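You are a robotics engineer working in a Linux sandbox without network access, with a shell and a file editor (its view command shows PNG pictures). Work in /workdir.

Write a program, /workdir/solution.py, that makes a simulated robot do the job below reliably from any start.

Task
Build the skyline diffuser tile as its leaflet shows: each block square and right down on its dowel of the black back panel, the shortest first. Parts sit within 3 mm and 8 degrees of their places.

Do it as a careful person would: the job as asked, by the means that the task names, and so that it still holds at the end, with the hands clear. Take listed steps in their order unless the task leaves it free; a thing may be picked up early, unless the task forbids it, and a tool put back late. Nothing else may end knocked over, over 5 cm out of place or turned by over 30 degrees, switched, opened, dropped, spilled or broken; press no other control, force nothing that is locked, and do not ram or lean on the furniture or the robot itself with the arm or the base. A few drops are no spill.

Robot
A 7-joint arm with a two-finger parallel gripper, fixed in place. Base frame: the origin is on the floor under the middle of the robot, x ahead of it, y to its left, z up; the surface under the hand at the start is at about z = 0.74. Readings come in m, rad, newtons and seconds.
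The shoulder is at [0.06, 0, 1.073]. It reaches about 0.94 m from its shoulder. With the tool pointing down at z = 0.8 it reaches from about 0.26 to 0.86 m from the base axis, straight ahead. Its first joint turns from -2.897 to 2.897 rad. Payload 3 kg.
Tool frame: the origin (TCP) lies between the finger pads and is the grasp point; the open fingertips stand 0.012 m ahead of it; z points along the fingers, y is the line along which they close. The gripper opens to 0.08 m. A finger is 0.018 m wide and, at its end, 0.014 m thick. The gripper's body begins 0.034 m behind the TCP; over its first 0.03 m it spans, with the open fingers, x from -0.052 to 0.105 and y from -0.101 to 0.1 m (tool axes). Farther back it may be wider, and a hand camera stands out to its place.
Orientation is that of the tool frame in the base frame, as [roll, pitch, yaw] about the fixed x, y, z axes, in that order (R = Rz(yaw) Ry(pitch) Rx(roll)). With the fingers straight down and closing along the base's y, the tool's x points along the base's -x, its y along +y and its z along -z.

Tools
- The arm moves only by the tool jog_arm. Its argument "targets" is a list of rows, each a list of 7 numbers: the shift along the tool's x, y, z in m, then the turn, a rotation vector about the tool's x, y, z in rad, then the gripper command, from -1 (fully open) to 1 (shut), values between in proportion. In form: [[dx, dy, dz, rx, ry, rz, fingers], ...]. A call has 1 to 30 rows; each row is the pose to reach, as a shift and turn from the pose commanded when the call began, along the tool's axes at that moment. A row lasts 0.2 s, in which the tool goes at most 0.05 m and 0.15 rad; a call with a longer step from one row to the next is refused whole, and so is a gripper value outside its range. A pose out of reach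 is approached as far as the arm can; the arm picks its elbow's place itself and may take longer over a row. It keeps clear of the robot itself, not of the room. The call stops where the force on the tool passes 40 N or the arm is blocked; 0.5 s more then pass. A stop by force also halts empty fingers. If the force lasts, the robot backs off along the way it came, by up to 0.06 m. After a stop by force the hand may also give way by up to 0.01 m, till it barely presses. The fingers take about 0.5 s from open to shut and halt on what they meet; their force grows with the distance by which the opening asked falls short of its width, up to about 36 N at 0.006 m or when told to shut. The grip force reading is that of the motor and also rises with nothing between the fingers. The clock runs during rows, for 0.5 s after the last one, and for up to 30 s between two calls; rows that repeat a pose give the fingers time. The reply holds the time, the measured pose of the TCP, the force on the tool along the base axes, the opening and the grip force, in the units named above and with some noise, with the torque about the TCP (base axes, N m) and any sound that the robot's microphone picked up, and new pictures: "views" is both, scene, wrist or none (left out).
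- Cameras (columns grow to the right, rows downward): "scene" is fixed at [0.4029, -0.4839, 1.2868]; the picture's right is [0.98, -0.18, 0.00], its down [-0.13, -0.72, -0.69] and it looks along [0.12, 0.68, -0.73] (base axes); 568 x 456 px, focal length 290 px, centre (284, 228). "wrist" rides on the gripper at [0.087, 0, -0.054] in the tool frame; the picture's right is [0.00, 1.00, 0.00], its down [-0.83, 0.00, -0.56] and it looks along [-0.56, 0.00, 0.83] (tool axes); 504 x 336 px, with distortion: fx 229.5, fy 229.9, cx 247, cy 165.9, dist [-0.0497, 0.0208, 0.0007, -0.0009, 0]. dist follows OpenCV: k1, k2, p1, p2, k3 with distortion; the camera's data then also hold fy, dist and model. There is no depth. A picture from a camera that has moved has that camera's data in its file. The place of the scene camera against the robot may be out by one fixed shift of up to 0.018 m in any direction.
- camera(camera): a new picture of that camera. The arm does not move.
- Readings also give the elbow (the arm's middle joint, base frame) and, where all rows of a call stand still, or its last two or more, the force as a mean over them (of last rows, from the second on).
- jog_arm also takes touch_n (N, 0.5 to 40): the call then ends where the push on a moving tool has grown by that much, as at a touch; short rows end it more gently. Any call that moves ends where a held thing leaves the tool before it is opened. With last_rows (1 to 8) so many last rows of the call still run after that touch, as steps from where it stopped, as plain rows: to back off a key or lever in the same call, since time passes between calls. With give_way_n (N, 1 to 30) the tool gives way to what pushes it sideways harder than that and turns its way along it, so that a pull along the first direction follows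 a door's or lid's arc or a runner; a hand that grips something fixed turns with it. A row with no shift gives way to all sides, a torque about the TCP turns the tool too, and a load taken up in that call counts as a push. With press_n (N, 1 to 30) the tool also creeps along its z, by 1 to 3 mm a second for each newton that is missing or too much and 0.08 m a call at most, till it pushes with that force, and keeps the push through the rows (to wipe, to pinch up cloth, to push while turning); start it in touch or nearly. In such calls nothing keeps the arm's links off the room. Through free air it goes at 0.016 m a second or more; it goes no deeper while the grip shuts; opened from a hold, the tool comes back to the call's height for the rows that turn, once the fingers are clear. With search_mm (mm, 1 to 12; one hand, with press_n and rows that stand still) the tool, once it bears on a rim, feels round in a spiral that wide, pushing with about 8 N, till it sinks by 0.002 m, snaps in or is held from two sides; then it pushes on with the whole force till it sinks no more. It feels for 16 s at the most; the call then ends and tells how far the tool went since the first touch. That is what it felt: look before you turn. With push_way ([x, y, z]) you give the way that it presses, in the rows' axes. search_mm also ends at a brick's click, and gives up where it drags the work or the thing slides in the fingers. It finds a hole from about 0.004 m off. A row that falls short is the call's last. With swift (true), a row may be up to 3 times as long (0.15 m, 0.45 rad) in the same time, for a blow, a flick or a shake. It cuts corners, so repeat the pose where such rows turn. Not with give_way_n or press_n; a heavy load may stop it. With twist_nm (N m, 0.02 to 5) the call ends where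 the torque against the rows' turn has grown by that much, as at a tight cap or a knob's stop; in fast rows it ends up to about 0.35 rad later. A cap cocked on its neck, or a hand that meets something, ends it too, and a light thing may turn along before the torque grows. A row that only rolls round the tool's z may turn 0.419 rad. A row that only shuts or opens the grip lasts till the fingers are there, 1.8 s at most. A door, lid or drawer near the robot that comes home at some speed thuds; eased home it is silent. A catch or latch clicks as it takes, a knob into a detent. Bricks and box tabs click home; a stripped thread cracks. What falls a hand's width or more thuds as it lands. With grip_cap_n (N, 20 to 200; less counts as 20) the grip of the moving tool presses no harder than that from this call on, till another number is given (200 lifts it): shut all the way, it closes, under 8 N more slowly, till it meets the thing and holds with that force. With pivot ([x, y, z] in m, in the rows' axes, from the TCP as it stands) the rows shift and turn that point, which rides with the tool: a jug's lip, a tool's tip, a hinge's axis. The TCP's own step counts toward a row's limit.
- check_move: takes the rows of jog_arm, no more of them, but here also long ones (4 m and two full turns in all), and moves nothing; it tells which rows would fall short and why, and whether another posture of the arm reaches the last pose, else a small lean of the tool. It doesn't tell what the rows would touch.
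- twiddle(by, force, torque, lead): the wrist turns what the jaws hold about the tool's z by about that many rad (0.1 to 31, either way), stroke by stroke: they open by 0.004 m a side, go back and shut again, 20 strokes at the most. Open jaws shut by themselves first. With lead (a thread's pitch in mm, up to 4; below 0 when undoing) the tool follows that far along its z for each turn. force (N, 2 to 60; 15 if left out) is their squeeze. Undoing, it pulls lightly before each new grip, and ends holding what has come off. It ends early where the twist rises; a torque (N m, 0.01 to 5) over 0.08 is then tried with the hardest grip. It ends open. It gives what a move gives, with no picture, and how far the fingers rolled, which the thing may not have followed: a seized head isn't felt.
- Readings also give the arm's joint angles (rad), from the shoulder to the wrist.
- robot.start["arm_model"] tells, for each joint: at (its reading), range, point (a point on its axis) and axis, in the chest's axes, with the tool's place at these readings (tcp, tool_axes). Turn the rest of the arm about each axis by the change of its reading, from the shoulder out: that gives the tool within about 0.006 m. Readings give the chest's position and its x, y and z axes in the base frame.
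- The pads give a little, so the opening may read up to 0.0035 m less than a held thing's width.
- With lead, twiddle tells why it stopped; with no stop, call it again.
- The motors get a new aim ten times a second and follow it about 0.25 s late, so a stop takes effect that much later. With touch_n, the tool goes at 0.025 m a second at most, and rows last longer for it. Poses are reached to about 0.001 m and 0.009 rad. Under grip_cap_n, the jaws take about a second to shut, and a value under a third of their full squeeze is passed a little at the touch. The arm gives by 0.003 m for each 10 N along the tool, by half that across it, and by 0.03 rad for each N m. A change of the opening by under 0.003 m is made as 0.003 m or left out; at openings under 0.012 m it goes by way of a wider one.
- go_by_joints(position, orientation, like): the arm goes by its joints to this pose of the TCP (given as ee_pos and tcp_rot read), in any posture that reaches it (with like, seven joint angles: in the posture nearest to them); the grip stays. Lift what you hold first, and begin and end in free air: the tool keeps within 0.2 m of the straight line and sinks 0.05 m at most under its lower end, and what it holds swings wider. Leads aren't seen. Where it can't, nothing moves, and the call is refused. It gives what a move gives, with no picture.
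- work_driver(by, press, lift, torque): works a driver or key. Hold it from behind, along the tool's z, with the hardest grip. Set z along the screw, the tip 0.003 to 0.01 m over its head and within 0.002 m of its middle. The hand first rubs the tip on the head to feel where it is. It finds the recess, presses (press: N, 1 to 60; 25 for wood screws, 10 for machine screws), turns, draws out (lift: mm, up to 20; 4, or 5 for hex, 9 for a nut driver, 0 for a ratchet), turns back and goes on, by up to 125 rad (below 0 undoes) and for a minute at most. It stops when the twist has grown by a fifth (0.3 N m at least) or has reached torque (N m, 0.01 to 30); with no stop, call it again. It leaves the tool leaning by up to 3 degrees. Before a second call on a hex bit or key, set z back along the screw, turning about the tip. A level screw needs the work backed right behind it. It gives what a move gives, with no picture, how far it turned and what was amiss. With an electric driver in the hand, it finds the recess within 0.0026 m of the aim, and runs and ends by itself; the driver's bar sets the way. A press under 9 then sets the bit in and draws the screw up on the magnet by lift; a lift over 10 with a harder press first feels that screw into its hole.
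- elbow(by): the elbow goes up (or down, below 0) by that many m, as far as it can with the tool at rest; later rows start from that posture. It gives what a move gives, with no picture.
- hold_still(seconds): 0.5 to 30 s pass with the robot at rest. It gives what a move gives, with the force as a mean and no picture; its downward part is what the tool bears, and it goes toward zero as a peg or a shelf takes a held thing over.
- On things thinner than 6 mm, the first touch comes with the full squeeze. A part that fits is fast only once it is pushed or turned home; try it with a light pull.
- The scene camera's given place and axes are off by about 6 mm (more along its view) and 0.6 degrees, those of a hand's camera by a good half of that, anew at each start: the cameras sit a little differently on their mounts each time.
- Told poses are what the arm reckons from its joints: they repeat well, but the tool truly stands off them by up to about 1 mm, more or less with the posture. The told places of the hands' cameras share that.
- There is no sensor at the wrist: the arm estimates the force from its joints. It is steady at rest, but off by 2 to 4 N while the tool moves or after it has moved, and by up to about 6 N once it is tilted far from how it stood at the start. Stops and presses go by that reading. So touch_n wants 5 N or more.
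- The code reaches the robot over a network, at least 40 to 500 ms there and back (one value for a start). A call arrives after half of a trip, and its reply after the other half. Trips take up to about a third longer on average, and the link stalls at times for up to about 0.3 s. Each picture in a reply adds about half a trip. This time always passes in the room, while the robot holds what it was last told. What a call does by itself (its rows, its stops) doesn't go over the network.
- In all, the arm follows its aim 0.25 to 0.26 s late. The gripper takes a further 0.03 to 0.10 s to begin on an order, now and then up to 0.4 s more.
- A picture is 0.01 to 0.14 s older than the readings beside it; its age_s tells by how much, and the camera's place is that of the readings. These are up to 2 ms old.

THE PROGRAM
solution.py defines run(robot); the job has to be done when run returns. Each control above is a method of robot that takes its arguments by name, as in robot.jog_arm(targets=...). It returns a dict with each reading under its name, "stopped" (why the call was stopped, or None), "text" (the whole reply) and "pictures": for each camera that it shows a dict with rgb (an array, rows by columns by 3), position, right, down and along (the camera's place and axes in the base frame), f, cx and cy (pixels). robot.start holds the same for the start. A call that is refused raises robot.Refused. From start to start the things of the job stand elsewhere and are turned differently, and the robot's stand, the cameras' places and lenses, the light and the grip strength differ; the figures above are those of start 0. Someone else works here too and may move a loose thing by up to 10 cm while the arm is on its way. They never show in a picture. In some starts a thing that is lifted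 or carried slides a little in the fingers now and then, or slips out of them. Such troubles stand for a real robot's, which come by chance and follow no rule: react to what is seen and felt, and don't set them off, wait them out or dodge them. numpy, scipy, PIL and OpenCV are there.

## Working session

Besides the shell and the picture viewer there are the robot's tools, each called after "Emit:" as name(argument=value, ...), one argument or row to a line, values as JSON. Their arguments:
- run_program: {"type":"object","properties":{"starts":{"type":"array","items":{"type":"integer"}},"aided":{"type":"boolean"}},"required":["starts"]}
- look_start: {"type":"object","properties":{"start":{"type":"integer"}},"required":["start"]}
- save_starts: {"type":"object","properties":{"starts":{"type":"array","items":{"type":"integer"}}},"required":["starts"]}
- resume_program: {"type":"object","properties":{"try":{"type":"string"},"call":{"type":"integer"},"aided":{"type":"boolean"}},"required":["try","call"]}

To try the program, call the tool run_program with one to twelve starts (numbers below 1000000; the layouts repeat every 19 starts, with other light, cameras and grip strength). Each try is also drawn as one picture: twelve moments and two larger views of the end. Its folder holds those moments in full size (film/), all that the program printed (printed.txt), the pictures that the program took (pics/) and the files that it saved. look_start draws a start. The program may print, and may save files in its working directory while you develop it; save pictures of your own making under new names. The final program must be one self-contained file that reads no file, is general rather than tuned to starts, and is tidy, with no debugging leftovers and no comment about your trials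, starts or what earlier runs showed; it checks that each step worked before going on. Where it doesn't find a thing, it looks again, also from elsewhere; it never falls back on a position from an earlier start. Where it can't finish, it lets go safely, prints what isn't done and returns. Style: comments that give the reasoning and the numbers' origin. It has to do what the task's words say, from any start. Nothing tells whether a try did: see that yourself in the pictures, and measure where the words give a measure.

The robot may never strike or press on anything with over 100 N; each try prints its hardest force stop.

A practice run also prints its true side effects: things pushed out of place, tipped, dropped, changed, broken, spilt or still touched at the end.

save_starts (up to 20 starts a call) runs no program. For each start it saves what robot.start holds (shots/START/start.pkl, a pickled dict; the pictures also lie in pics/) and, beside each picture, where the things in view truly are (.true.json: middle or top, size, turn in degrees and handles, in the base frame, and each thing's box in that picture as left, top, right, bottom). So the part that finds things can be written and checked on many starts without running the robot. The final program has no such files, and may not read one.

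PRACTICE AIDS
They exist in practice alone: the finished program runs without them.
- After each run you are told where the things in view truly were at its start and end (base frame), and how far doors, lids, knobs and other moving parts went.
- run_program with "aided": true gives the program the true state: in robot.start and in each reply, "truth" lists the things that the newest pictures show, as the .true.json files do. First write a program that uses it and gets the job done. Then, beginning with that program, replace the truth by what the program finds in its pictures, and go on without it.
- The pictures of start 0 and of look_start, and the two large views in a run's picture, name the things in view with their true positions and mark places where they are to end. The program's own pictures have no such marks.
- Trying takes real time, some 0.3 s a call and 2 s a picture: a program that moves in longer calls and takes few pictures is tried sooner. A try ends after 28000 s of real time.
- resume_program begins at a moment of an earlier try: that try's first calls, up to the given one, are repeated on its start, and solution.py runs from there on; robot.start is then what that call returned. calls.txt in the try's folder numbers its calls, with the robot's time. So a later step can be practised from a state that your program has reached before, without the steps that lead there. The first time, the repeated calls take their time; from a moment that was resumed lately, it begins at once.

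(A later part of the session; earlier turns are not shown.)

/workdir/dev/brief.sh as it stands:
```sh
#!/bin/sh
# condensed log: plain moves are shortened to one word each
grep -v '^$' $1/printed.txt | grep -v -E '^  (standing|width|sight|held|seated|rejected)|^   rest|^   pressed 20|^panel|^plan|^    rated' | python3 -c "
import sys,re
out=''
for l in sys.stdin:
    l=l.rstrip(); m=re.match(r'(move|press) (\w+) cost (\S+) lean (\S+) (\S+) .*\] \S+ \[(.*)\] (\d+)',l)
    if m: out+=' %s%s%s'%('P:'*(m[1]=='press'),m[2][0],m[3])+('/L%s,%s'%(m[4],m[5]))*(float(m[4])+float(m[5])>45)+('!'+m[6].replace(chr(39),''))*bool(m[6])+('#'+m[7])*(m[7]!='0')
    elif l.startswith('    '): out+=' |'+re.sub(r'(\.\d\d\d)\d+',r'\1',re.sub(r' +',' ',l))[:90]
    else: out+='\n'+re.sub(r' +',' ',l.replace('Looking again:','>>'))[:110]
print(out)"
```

Emit:
run_program(
  starts=[1007,1008,1009,1010,1011,1012,1013,1014,1015,1016,1017,1018],
)

```text
start 1007: the program ran to its end; ended at 909 s after 559 calls; force stops 2, the hardest at 49 N; side effects: none; picture: runs/020_start1007/film.png
truly, at the start (base frame, m): white diffuser block middle [0.758, 0.208, 0.754], turned 62.0 degrees; white diffuser block middle [0.557, -0.037, 0.754], turned -110.0 degrees; orange diffuser block middle [0.746, -0.25, 0.762], turned -167.0 degrees; orange diffuser block middle [0.556, 0.072, 0.762], turned -110.0 degrees; teal diffuser block middle [0.778, 0.105, 0.769], turned 23.0 degrees; teal diffuser block middle [0.584, -0.163, 0.769], turned -101.0 degrees; grey diffuser block middle [0.677, -0.327, 0.777], turned -84.0 degrees; grey diffuser block middle [0.498, 0.185, 0.777], turned 53.0 degrees; brown diffuser block middle [0.824, -0.144, 0.784], turned 94.0 degrees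; brown diffuser block middle [0.619, 0.168, 0.784], turned -155.0 degrees
truly, at the end (base frame, m): white diffuser block middle [0.711, -0.014, 0.766], turned -90.0 degrees; white diffuser block middle [0.67, 0.067, 0.766], turned 90.0 degrees; orange diffuser block middle [0.669, 0.026, 0.774], turned -90.0 degrees; orange diffuser block middle [0.711, -0.055, 0.774], turned 90.0 degrees; teal diffuser block middle [0.71, 0.067, 0.781], turned 0.0 degrees; teal diffuser block middle [0.669, -0.056, 0.781], turned -90.0 degrees; grey diffuser block middle [0.67, -0.015, 0.789], turned 179.0 degrees; grey diffuser block middle [0.71, -0.097, 0.789], turned -180.0 degrees; brown diffuser block middle [0.71, 0.027, 0.796], turned 90.0 degrees; brown diffuser block middle [0.669, -0.097, 0.796], turned -180.0 degrees; diffuser leaflet middle [1.004, -0.015, 0.873], turned -90.0 degrees

start 1008: the program ran to its end; ended at 2046 s after 1269 calls; force stops 0; side effects: none; picture: runs/020_start1008/film.png
truly, at the start (base frame, m): white diffuser block middle [0.618, 0.236, 0.754], turned 72.0 degrees; white diffuser block middle [0.38, -0.104, 0.754], turned -16.0 degrees; orange diffuser block middle [0.54, -0.35, 0.762], turned 112.0 degrees; orange diffuser block middle [0.418, 0.071, 0.762], turned -112.0 degrees; teal diffuser block middle [0.693, 0.172, 0.769], turned -64.0 degrees; teal diffuser block middle [0.459, -0.228, 0.769], turned -39.0 degrees; grey diffuser block middle [0.635, -0.278, 0.777], turned 134.0 degrees; grey diffuser block middle [0.503, 0.169, 0.777], turned -61.0 degrees; brown diffuser block middle [0.701, -0.14, 0.784], turned -39.0 degrees; brown diffuser block middle [0.404, 0.174, 0.784], turned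 -114.0 degrees
truly, at the end (base frame, m): white diffuser block middle [0.561, -0.014, 0.766], turned -89.0 degrees; white diffuser block middle [0.519, 0.068, 0.766], turned 84.0 degrees; orange diffuser block middle [0.561, -0.056, 0.774], turned 0.0 degrees; orange diffuser block middle [0.52, 0.026, 0.774], turned -99.0 degrees; teal diffuser block middle [0.56, 0.068, 0.781], turned -92.0 degrees; teal diffuser block middle [0.519, -0.056, 0.781], turned 0.0 degrees; grey diffuser block middle [0.562, -0.302, 0.777], turned 105.0 degrees; grey diffuser block middle [0.409, -0.234, 0.777], turned -124.0 degrees; brown diffuser block middle [0.666, 0.02, 0.76], turned -15.0 degrees; brown diffuser block middle [0.404, 0.174, 0.784], turned -114.0 degrees; diffuser leaflet middle [0.854, -0.015, 0.873], turned -90.0 degrees

start 1009: the program ran to its end; ended at 909 s after 437 calls; force stops 0; side effects: none; picture: runs/020_start1009/film.png
truly, at the start (base frame, m): white diffuser block middle [0.298, 0.552, 0.754], turned -120.0 degrees; white diffuser block middle [0.391, 0.29, 0.754], turned -2.0 degrees; orange diffuser block middle [0.671, 0.141, 0.762], turned -19.0 degrees; orange diffuser block middle [0.287, 0.289, 0.762], turned 130.0 degrees; teal diffuser block middle [0.401, 0.605, 0.769], turned -90.0 degrees; teal diffuser block middle [0.423, 0.201, 0.769], turned -49.0 degrees; grey diffuser block middle [0.67, 0.354, 0.777], turned -17.0 degrees; grey diffuser block middle [0.205, 0.3, 0.777], turned -65.0 degrees; brown diffuser block middle [0.601, 0.414, 0.784], turned 150.0 degrees; brown diffuser block middle [0.312, 0.383, 0.784], turned 32.0 degrees; red scrap tray middle [0.626, -0.018, 0.752], turned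 -45.0 degrees
truly, at the end (base frame, m): white diffuser block middle [0.355, 0.449, 0.766], turned -45.0 degrees; white diffuser block middle [0.443, 0.422, 0.766], turned -45.0 degrees; orange diffuser block middle [0.384, 0.421, 0.774], turned 45.0 degrees; orange diffuser block middle [0.471, 0.391, 0.774], turned 135.0 degrees; teal diffuser block middle [0.442, 0.363, 0.781], turned -45.0 degrees; teal diffuser block middle [0.384, 0.478, 0.781], turned -135.0 degrees; grey diffuser block middle [0.414, 0.392, 0.789], turned -136.0 degrees; grey diffuser block middle [0.5, 0.362, 0.789], turned -45.0 degrees; brown diffuser block middle [0.471, 0.334, 0.796], turned 135.0 degrees; brown diffuser block middle [0.413, 0.45, 0.796], turned -45.0 degrees; diffuser leaflet middle [0.703, 0.584, 0.873], turned -44.0 degrees

start 1010: the program ran to its end; ended at 573 s after 323 calls; force stops 0; side effects: none; picture: runs/020_start1010/film.png
truly, at the start (base frame, m): white diffuser block middle [0.566, 0.321, 0.754], turned 24.0 degrees; white diffuser block middle [0.438, 0.16, 0.754], turned 101.0 degrees; orange diffuser block middle [0.483, -0.061, 0.762], turned 172.0 degrees; orange diffuser block middle [0.375, 0.137, 0.762], turned -85.0 degrees; teal diffuser block middle [0.65, 0.366, 0.769], turned -65.0 degrees; teal diffuser block middle [0.461, 0.022, 0.769], turned -108.0 degrees; grey diffuser block middle [0.65, -0.072, 0.777], turned -95.0 degrees; grey diffuser block middle [0.354, 0.218, 0.777], turned -36.0 degrees; brown diffuser block middle [0.556, -0.061, 0.784], turned 97.0 degrees; brown diffuser block middle [0.382, 0.338, 0.784], turned 148.0 degrees
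truly, at the end (base frame, m): white diffuser block middle [0.519, 0.216, 0.766], turned 90.0 degrees; white diffuser block middle [0.561, 0.134, 0.766], turned 179.0 degrees; orange diffuser block middle [0.56, 0.093, 0.774], turned -90.0 degrees; orange diffuser block middle [0.519, 0.175, 0.774], turned -90.0 degrees; teal diffuser block middle [0.56, 0.217, 0.781], turned -180.0 degrees; teal diffuser block middle [0.519, 0.093, 0.781], turned -90.0 degrees; grey diffuser block middle [0.519, 0.134, 0.789], turned -1.0 degrees; grey diffuser block middle [0.561, 0.052, 0.789], turned 90.0 degrees; brown diffuser block middle [0.52, 0.053, 0.796], turned 90.0 degrees; brown diffuser block middle [0.56, 0.175, 0.796], turned 90.0 degrees; diffuser leaflet middle [0.823, 0.114, 0.873], turned -95.0 degrees

start 1011: the program ran to its end; ended at 759 s after 457 calls; force stops 0; side effects: none; picture: runs/020_start1011/film.png
truly, at the start (base frame, m): white diffuser block middle [0.63, 0.247, 0.754], turned 1.0 degrees; white diffuser block middle [0.432, 0.099, 0.754], turned -88.0 degrees; orange diffuser block middle [0.712, -0.108, 0.762], turned -12.0 degrees; orange diffuser block middle [0.413, 0.175, 0.762], turned -112.0 degrees; teal diffuser block middle [0.713, 0.175, 0.769], turned -30.0 degrees; teal diffuser block middle [0.44, -0.062, 0.769], turned -97.0 degrees; grey diffuser block middle [0.537, -0.14, 0.777], turned -70.0 degrees; grey diffuser block middle [0.359, 0.107, 0.777], turned -102.0 degrees; brown diffuser block middle [0.668, -0.039, 0.784], turned -104.0 degrees; brown diffuser block middle [0.508, 0.228, 0.784], turned 52.0 degrees; diffuser leaflet middle [0.86, 0.147, 0.873], turned -91.0 degrees
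truly, at the end (base frame, m): white diffuser block middle [0.519, 0.166, 0.766], turned 90.0 degrees; white diffuser block middle [0.56, 0.085, 0.766], turned 0.0 degrees; orange diffuser block middle [0.561, 0.044, 0.774], turned -180.0 degrees; orange diffuser block middle [0.519, 0.125, 0.774], turned -90.0 degrees; teal diffuser block middle [0.56, 0.167, 0.781], turned 0.0 degrees; teal diffuser block middle [0.519, 0.043, 0.781], turned -90.0 degrees; grey diffuser block middle [0.52, 0.084, 0.789], turned 0.0 degrees; grey diffuser block middle [0.56, 0.003, 0.789], turned -90.0 degrees; brown diffuser block middle [0.519, 0.002, 0.796], turned -180.0 degrees; brown diffuser block middle [0.56, 0.125, 0.796], turned 0.0 degrees; diffuser leaflet middle [0.86, 0.147, 0.873], turned -91.0 degrees

start 1012: the program ran to its end; ended at 446 s after 297 calls; force stops 0; side effects: none; picture: runs/020_start1012/film.png
truly, at the start (base frame, m): white diffuser block middle [0.552, 0.223, 0.754], turned -110.0 degrees; white diffuser block middle [0.313, -0.107, 0.754], turned -100.0 degrees; orange diffuser block middle [0.475, -0.304, 0.762], turned 123.0 degrees; orange diffuser block middle [0.402, 0.087, 0.762], turned -73.0 degrees; teal diffuser block middle [0.612, 0.144, 0.769], turned -85.0 degrees; teal diffuser block middle [0.466, -0.187, 0.769], turned -54.0 degrees; grey diffuser block middle [0.665, -0.211, 0.777], turned 17.0 degrees; grey diffuser block middle [0.334, 0.187, 0.777], turned 100.0 degrees; brown diffuser block middle [0.573, -0.223, 0.784], turned 64.0 degrees; brown diffuser block middle [0.437, 0.17, 0.784], turned 123.0 degrees; red scrap tray middle [0.38, -0.455, 0.752], turned -90.0 degrees; microphone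 capsule middle [0.59, -0.495, 0.753], turned -90.0 degrees
truly, at the end (base frame, m): white diffuser block middle [0.519, 0.066, 0.766], turned 0.0 degrees; white diffuser block middle [0.561, -0.015, 0.766], turned -180.0 degrees; orange diffuser block middle [0.52, 0.026, 0.774], turned 180.0 degrees; orange diffuser block middle [0.561, -0.057, 0.774], turned -90.0 degrees; teal diffuser block middle [0.519, -0.057, 0.781], turned -90.0 degrees; teal diffuser block middle [0.56, 0.067, 0.781], turned 0.0 degrees; grey diffuser block middle [0.52, -0.015, 0.789], turned -89.0 degrees; grey diffuser block middle [0.56, -0.097, 0.789], turned 90.0 degrees; brown diffuser block middle [0.519, -0.098, 0.796], turned 90.0 degrees; brown diffuser block middle [0.56, 0.026, 0.796], turned 180.0 degrees; diffuser leaflet middle [0.853, 0.052, 0.873], turned -90.0 degrees

start 1013: the program ran to its end; ended at 1743 s after 974 calls; force stops 0; side effects: none; picture: runs/020_start1013/film.png
truly, at the start (base frame, m): white diffuser block middle [0.332, 0.657, 0.754], turned -55.0 degrees; white diffuser block middle [0.436, 0.331, 0.754], turned 3.0 degrees; orange diffuser block middle [0.58, 0.199, 0.762], turned -100.0 degrees; orange diffuser block middle [0.287, 0.478, 0.762], turned -25.0 degrees; teal diffuser block middle [0.447, 0.646, 0.769], turned -48.0 degrees; teal diffuser block middle [0.301, 0.344, 0.769], turned -58.0 degrees; grey diffuser block middle [0.619, 0.35, 0.777], turned -99.0 degrees; grey diffuser block middle [0.242, 0.399, 0.777], turned 97.0 degrees; brown diffuser block middle [0.638, 0.438, 0.784], turned 121.0 degrees; brown diffuser block middle [0.192, 0.521, 0.784], turned -101.0 degrees; red scrap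 tray middle [0.626, 0.053, 0.752], turned -45.0 degrees
truly, at the end (base frame, m): white diffuser block middle [0.355, 0.521, 0.766], turned -135.0 degrees; white diffuser block middle [0.442, 0.492, 0.766], turned 135.0 degrees; orange diffuser block middle [0.383, 0.492, 0.774], turned -45.0 degrees; orange diffuser block middle [0.471, 0.464, 0.774], turned 135.0 degrees; teal diffuser block middle [0.442, 0.433, 0.781], turned -45.0 degrees; teal diffuser block middle [0.384, 0.549, 0.781], turned -45.0 degrees; grey diffuser block middle [0.5, 0.435, 0.789], turned -135.0 degrees; grey diffuser block middle [0.414, 0.463, 0.789], turned -47.0 degrees; brown diffuser block middle [0.471, 0.404, 0.796], turned 135.0 degrees; brown diffuser block middle [0.413, 0.52, 0.796], turned -45.0 degrees; diffuser leaflet middle [0.69, 0.657, 0.873], turned -45.0 degrees

start 1014: the program ran to its end; ended at 4216 s after 2548 calls; force stops 0; side effects: none; picture: runs/020_start1014/film.png
truly, at the start (base frame, m): white diffuser block middle [0.361, 0.801, 0.754], turned -63.0 degrees; white diffuser block middle [0.378, 0.438, 0.754], turned 113.0 degrees; orange diffuser block middle [0.521, 0.343, 0.762], turned -7.0 degrees; orange diffuser block middle [0.293, 0.469, 0.762], turned -31.0 degrees; teal diffuser block middle [0.357, 0.692, 0.769], turned 129.0 degrees; teal diffuser block middle [0.374, 0.329, 0.769], turned 44.0 degrees; grey diffuser block middle [0.65, 0.297, 0.777], turned 18.0 degrees; grey diffuser block middle [0.16, 0.483, 0.777], turned -152.0 degrees; brown diffuser block middle [0.566, 0.493, 0.784], turned -33.0 degrees; brown diffuser block middle [0.256, 0.579, 0.784], turned 46.0 degrees
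truly, at the end (base frame, m): white diffuser block middle [0.442, 0.562, 0.766], turned -45.0 degrees; white diffuser block middle [0.356, 0.592, 0.766], turned 42.0 degrees; orange diffuser block middle [0.472, 0.534, 0.774], turned 45.0 degrees; orange diffuser block middle [0.385, 0.562, 0.774], turned -44.0 degrees; teal diffuser block middle [0.443, 0.505, 0.781], turned 45.0 degrees; teal diffuser block middle [0.385, 0.621, 0.781], turned 45.0 degrees; grey diffuser block middle [0.414, 0.534, 0.789], turned 135.0 degrees; grey diffuser block middle [0.5, 0.505, 0.789], turned 135.0 degrees; brown diffuser block middle [0.309, 0.579, 0.785], turned 42.0 degrees; diffuser leaflet middle [0.625, 0.647, 0.873], turned -42.0 degrees

start 1015: the program ran to its end; ended at 521 s after 341 calls; force stops 0; side effects: none; picture: runs/020_start1015/film.png
truly, at the start (base frame, m): white diffuser block middle [0.479, 0.269, 0.754], turned -62.0 degrees; white diffuser block middle [0.336, 0.098, 0.754], turned -110.0 degrees; orange diffuser block middle [0.501, -0.217, 0.762], turned 4.0 degrees; orange diffuser block middle [0.422, 0.09, 0.762], turned -39.0 degrees; teal diffuser block middle [0.666, 0.177, 0.769], turned 37.0 degrees; teal diffuser block middle [0.446, -0.126, 0.769], turned -109.0 degrees; grey diffuser block middle [0.592, -0.145, 0.777], turned -90.0 degrees; grey diffuser block middle [0.327, 0.192, 0.777], turned 60.0 degrees; brown diffuser block middle [0.657, -0.017, 0.784], turned -43.0 degrees; brown diffuser block middle [0.458, 0.19, 0.784], turned 109.0 degrees
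truly, at the end (base frame, m): white diffuser block middle [0.519, 0.118, 0.766], turned -180.0 degrees; white diffuser block middle [0.561, 0.034, 0.766], turned 0.0 degrees; orange diffuser block middle [0.56, -0.006, 0.774], turned 0.0 degrees; orange diffuser block middle [0.519, 0.075, 0.774], turned 0.0 degrees; teal diffuser block middle [0.56, 0.117, 0.781], turned 90.0 degrees; teal diffuser block middle [0.519, -0.006, 0.781], turned -91.0 degrees; grey diffuser block middle [0.519, 0.034, 0.789], turned 0.0 degrees; grey diffuser block middle [0.56, -0.047, 0.789], turned 90.0 degrees; brown diffuser block middle [0.56, 0.077, 0.796], turned 0.0 degrees; brown diffuser block middle [0.519, -0.047, 0.796], turned 90.0 degrees; diffuser leaflet middle [0.817, -0.021, 0.873], turned -93.0 degrees

start 1016: the program ran to its end; ended at 437 s after 287 calls; force stops 0; side effects: none; picture: runs/020_start1016/film.png
truly, at the start (base frame, m): white diffuser block middle [0.242, 0.727, 0.754], turned 57.0 degrees; white diffuser block middle [0.315, 0.44, 0.754], turned -40.0 degrees; orange diffuser block middle [0.536, 0.313, 0.762], turned 46.0 degrees; orange diffuser block middle [0.26, 0.404, 0.762], turned 132.0 degrees; teal diffuser block middle [0.327, 0.766, 0.769], turned -59.0 degrees; teal diffuser block middle [0.322, 0.356, 0.769], turned -35.0 degrees; grey diffuser block middle [0.579, 0.246, 0.777], turned -117.0 degrees; grey diffuser block middle [0.175, 0.567, 0.777], turned -71.0 degrees; brown diffuser block middle [0.533, 0.524, 0.784], turned 58.0 degrees; brown diffuser block middle [0.213, 0.643, 0.784], turned 141.0 degrees
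truly, at the end (base frame, m): white diffuser block middle [0.372, 0.563, 0.766], turned -45.0 degrees; white diffuser block middle [0.285, 0.591, 0.766], turned -135.0 degrees; orange diffuser block middle [0.314, 0.562, 0.774], turned -135.0 degrees; orange diffuser block middle [0.4, 0.534, 0.774], turned 135.0 degrees; teal diffuser block middle [0.313, 0.621, 0.781], turned 45.0 degrees; teal diffuser block middle [0.372, 0.504, 0.781], turned -45.0 degrees; grey diffuser block middle [0.429, 0.505, 0.789], turned -134.0 degrees; grey diffuser block middle [0.343, 0.533, 0.789], turned -45.0 degrees; brown diffuser block middle [0.4, 0.475, 0.796], turned 45.0 degrees; brown diffuser block middle [0.342, 0.591, 0.796], turned 135.0 degrees; diffuser leaflet middle [0.531, 0.821, 0.873], turned -45.0 degrees; red scrap tray middle [0.555, 0.124, 0.752], turned -45.0 degrees

start 1017: the program ran to its end; ended at 434 s after 286 calls; force stops 0; side effects: none; picture: runs/020_start1017/film.png
truly, at the start (base frame, m): white diffuser block middle [0.581, 0.232, 0.754], turned -102.0 degrees; white diffuser block middle [0.408, -0.008, 0.754], turned -71.0 degrees; orange diffuser block middle [0.563, -0.212, 0.762], turned -80.0 degrees; orange diffuser block middle [0.427, 0.065, 0.762], turned 53.0 degrees; teal diffuser block middle [0.683, 0.232, 0.769], turned -114.0 degrees; teal diffuser block middle [0.486, -0.17, 0.769], turned -21.0 degrees; grey diffuser block middle [0.644, -0.221, 0.777], turned 44.0 degrees; grey diffuser block middle [0.342, 0.107, 0.777], turned -180.0 degrees; brown diffuser block middle [0.69, 0.016, 0.784], turned -87.0 degrees; brown diffuser block middle [0.457, 0.267, 0.784], turned 30.0 degrees
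truly, at the end (base frame, m): white diffuser block middle [0.561, 0.034, 0.766], turned -90.0 degrees; white diffuser block middle [0.519, 0.116, 0.766], turned -89.0 degrees; orange diffuser block middle [0.561, -0.006, 0.774], turned 0.0 degrees; orange diffuser block middle [0.519, 0.075, 0.774], turned 1.0 degrees; teal diffuser block middle [0.56, 0.117, 0.781], turned -89.0 degrees; teal diffuser block middle [0.519, -0.006, 0.781], turned 0.0 degrees; grey diffuser block middle [0.52, 0.034, 0.789], turned 91.0 degrees; grey diffuser block middle [0.561, -0.047, 0.789], turned 180.0 degrees; brown diffuser block middle [0.519, -0.047, 0.796], turned -90.0 degrees; brown diffuser block middle [0.56, 0.075, 0.796], turned -90.0 degrees; diffuser leaflet middle [0.839, -0.044, 0.873], turned -91.0 degrees

start 1018: the program ran to its end; ended at 945 s after 599 calls; force stops 0; side effects: none; picture: runs/020_start1018/film.png
truly, at the start (base frame, m): white diffuser block middle [0.508, 0.321, 0.754], turned -117.0 degrees; white diffuser block middle [0.362, 0.116, 0.754], turned -135.0 degrees; orange diffuser block middle [0.528, -0.057, 0.762], turned 34.0 degrees; orange diffuser block middle [0.366, 0.242, 0.762], turned 40.0 degrees; teal diffuser block middle [0.661, 0.224, 0.769], turned 5.0 degrees; teal diffuser block middle [0.413, 0.036, 0.769], turned 115.0 degrees; grey diffuser block middle [0.648, -0.007, 0.777], turned 153.0 degrees; grey diffuser block middle [0.361, 0.335, 0.777], turned -111.0 degrees; brown diffuser block middle [0.632, -0.078, 0.784], turned 132.0 degrees; brown diffuser block middle [0.445, 0.247, 0.784], turned 94.0 degrees
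truly, at the end (base frame, m): white diffuser block middle [0.561, 0.135, 0.766], turned 90.0 degrees; white diffuser block middle [0.52, 0.217, 0.766], turned 90.0 degrees; orange diffuser block middle [0.519, 0.175, 0.774], turned 90.0 degrees; orange diffuser block middle [0.56, 0.094, 0.774], turned 92.0 degrees; teal diffuser block middle [0.519, 0.094, 0.781], turned 0.0 degrees; teal diffuser block middle [0.56, 0.217, 0.781], turned 90.0 degrees; grey diffuser block middle [0.52, 0.135, 0.789], turned 0.0 degrees; grey diffuser block middle [0.56, 0.053, 0.789], turned -90.0 degrees; brown diffuser block middle [0.519, 0.053, 0.796], turned 180.0 degrees; brown diffuser block middle [0.56, 0.176, 0.796], turned 90.0 degrees; diffuser leaflet middle [0.856, 0.116, 0.873], turned -90.0 degrees
```

```bash
cd /workdir; for s in 1007 1008; do echo "== $s"; dev/brief.sh runs/020_start$s | cut -c1-330; done
```

```text
== 1007
 w3.3
>> the white block is not where it was.
 examine white [0.519 0.005 0.754] 4 | holes None 0.014 | found white [0.518 0.005 0.754 ] [-0. 0. 1.] 0.69 w5.8 w4.6 o1.2 o1.3 t0.4 t0.5 g1.0 g3.0
>> the block slipped out of the fingers.
 examine grey [0.656 0.129 0.777] 4
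 gone? brown [0.619 0.167 0.784] 0.44 3.5 | tumbled 0.5 | holes None 0.634 | found grey [0.656 0.127 0.776] [ 0. -0. -1.] 0.5
 examine brown [0.638 0.169 0.76 ] 4 | tumbled 0.09 | holes None 0.052 | found brown [0.616 0.162 0.784 ] [-0. 0. 1.] 0.56 g9.6/L10,55
>> the block does not reach the table.
 unwound [-0.3 -0.5 -0. 2.4 -0. 1.3 -0. ]
 examine grey [0.662 0.139 0.76 ] 4
 gone? brown [0.617 0.163 0.784] 0.42 3.03 | tumbled 0.57 | holes 0.082 0.427 | found grey [0.682 0.144 0.76 ] [-0.99 -0.11 -0. ] 0.52
 examine brown [ 0.869 -0.092 0.76 ] 4 | tumbled 0.58
 examine brown [0.626 0.199 0.76 ] 4 | tumbled 0.5 | holes None 0.041 | found brown [0.615 0.168 0.784 ] [-0. 0. 1.] 0.45 g28.6/L20,59!brown b1.9
 examine brown [ 0.53 -0.026 0.784] 4 | holes None 0.041 | found brown [ 0.528 -0.025 0.784 ] [0. 0. 1.] 0.66 g12.0/L20,59
 examine grey [0.53 0.184 0.78 ] 4 | holes None 0.020 | found grey [0.535 0.181 0.776] [0. 0. 1.] 0.65 g0.7 b0.6 b1.0
10 of 10 blocks are on their dowels.
== 1008
 w3.4 w6.4 o1.2 o1.2 t0.4 t2.6 g0.9
>> the block slipped out of the fingers.
 examine grey [ 0.614 -0.166 0.76 ] 4 | tumbled 0.6 | holes 0.849 0.056 | found grey [ 0.616 -0.189 0.76 ] [0.15 0.99 0. ] 0.58 g24.9/L20,59!brown b4.6
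>> the block slipped out of the fingers.
 examine brown [ 0.449 -0.208 0.76 ] 4 | tumbled 0.45 | holes 0.072 0.547 | found brown [ 0.414 -0.210 0.759] [-0.98 -0.19 -0.01] 0.4 b9.4/L21,60
>> the block slipped out of the fingers.
 examine brown [ 0.518 -0.283 0.76 ] 4 | tumbled 0.58 | holes 0.145 0.059 | found brown [ 0.488 -0.275 0.759] [ 0.88 -0.48 0.01] 0.53 b9.9/L20,60
>> the block slipped out of the fingers.
 examine brown [ 0.551 -0.295 0.76 ] 4 | tumbled 0.57 | holes 0.245 0.065 | found brown [ 0.524 -0.284 0.759] [ 0.83 -0.56 0.01] 0.52 b8.1/L29,50
>> a pose was out of reach.
 gone? grey [0.503 0.169 0.777] 0.64 2.0
 gone? grey [ 0.616 -0.19 0.76 ] 0.54 2.0
 examine white [ 0.677 -0.349 0.76 ] 4 | tumbled 0.07
 examine white [ 0.557 -0.004 0.76 ] 4 | tumbled 0.07
 examine white [0.824 0.212 0.76 ] 1
 examine white [0.506 0.284 0.76 ] 4 | tumbled 0.04
 examine orange [0.509 0.011 0.76 ] 4 | tumbled 0.14
 examine orange [ 0.377 -0.463 0.76 ] 4 | tumbled 0.04
 examine brown [0.572 0.11 0.76 ] 4 | tumbled 0.15
 examine brown [ 0.545 -0.103 0.76 ] 4 | tumbled 0.18
 examine brown [0.497 0.119 0.76 ] 4 | tumbled 0.46
 examine brown [0.392 0.131 0.76 ] 4 | tumbled 0.52
 examine white [ 0.749 -0.001 0.76 ] 4 | tumbled 0.48 | holes None None | found white [ 8.607e-01 -4.000e-04 8.178e-01] [-0.03 0.99 0.16] 0.43
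 examine brown [0.353 0.281 0.76 ] 2
 gone? brown [0.404 0.174 0.784] 0.65 2.0 | tumbled 0.26
 examine brown [ 0.908 -0.325 0.76 ] 1
>> no way was found to get at the white block.
 examine orange [0.521 0.023 0.762] 4 | tumbled 0.1
 examine orange [ 0.377 -0.463 0.76 ] 4 | tumbled 0.05
 examine brown [0.563 0.002 0.76 ] 4 | tumbled 0.18
 examine brown [0.356 0.284 0.76 ] 2 | tumbled 0.11
 examine brown [0.671 0.257 0.76 ] 4 | tumbled 0.05
 examine brown [0.587 0.281 0.76 ] 4 | tumbled 0.09
 examine brown [ 0.908 -0.334 0.76 ] 1
>> no way was found to get at the white block.
 examine orange [0.521 0.024 0.762] 4 | tumbled 0.11
 examine orange [ 0.377 -0.463 0.76 ] 4
 examine brown [0.563 0.002 0.76 ] 4 | tumbled 0.21
 examine brown [0.398 0.284 0.76 ] 3 | tumbled 0.09
 examine brown [0.356 0.284 0.76 ] 3 | tumbled 0.09
 examine brown [ 0.719 -0.001 0.76 ] 4
 gone? white [ 0.861 -0. 0.818] 0.12 2.18 | tumbled 0.03
 examine white [0.749 0.038 0.76 ] 4 | tumbled 0.14
 examine white [ 0.77 -0.205 0.76 ] 3 | tumbled 0.05
 examine white [0.767 0.17 0.76 ] 3 | tumbled 0.28
 examine white [ 0.68 -0.364 0.76 ] 4 | tumbled 0.08
 examine brown [0.587 0.281 0.76 ] 4 | tumbled 0.08
 examine brown [ 0.908 -0.334 0.76 ] 1 g8.9/L20,59
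 examine grey [ 0.56 -0.295 0.78 ] 4 | tumbled 0.54 | holes None 0.021 | found grey [ 0.561 -0.301 0.776] [-0. 0. 1.] 0.52 w37.8!grey g1.7
 examine grey [ 0.41 -0.235 0.777] 4 | holes None 0.021 | found grey [ 0.409 -0.233 0.776] [-0. 0. 1.] 0.66 w6.3
>> the hand touched something on its way down.
 examine brown [ 0.632 -0.012 0.784] 4 | tumbled 0.55 | holes None 0.040 | found brown [ 0.631 -0.012 0.784 ] [-0. -0. 1.] 0.56
 examine white [ 0.564 -0.009 0.754] 4 | holes None 0.028 | found white [ 0.560 -0.014 0.766 ] [-0. 0. 1.] 0.72
 examine orange [0.523 0.031 0.762] 4 | tumbled 0.56 | holes 0.116 0.133 | found orange [0.516 0.026 0.774] [-0.97 0.1 -0.23] 0.51 P:o6.4
 examine orange [0.446 0.026 0.775] 4 | holes None 0.031 | found orange [0.519 0.026 0.773] [0. 0. 1.] 0.67
>> no way was found to get at the white block on the panel. o4.1
>> the orange block is not where it was. o7.2 P:w33.3!brown b2.0
>> the block slipped out of the fingers.
 examine brown [0.671 0.257 0.76 ] 4 | tumbled 0.06
 examine brown [ 0.653 -0.007 0.76 ] 4 | tumbled 0.56 | holes 0.057 0.694 | found brown [0.665 0.019 0.759] [ 0.25 0.97 -0. ] 0.51
Stopping: many tries in a row have brought no progress.
Not done: the white block in place 1 from the left in the front row may not be square and right down.
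Not done: the orange block in place 2 from the left in the front row may not be square and right down.
Not done: the grey block is missing from place 3 from the left in the front row.
Not done: the brown block is missing from place 5 from the left in the front row.
Not done: the brown block is missing from place 2 from the left in the back row.
Not done: the white block in place 3 from the left in the back row may not be square and right down.
Not done: the grey block is missing from place 5 from the left in the back row.
6 of 10 blocks are on their dowels.
```

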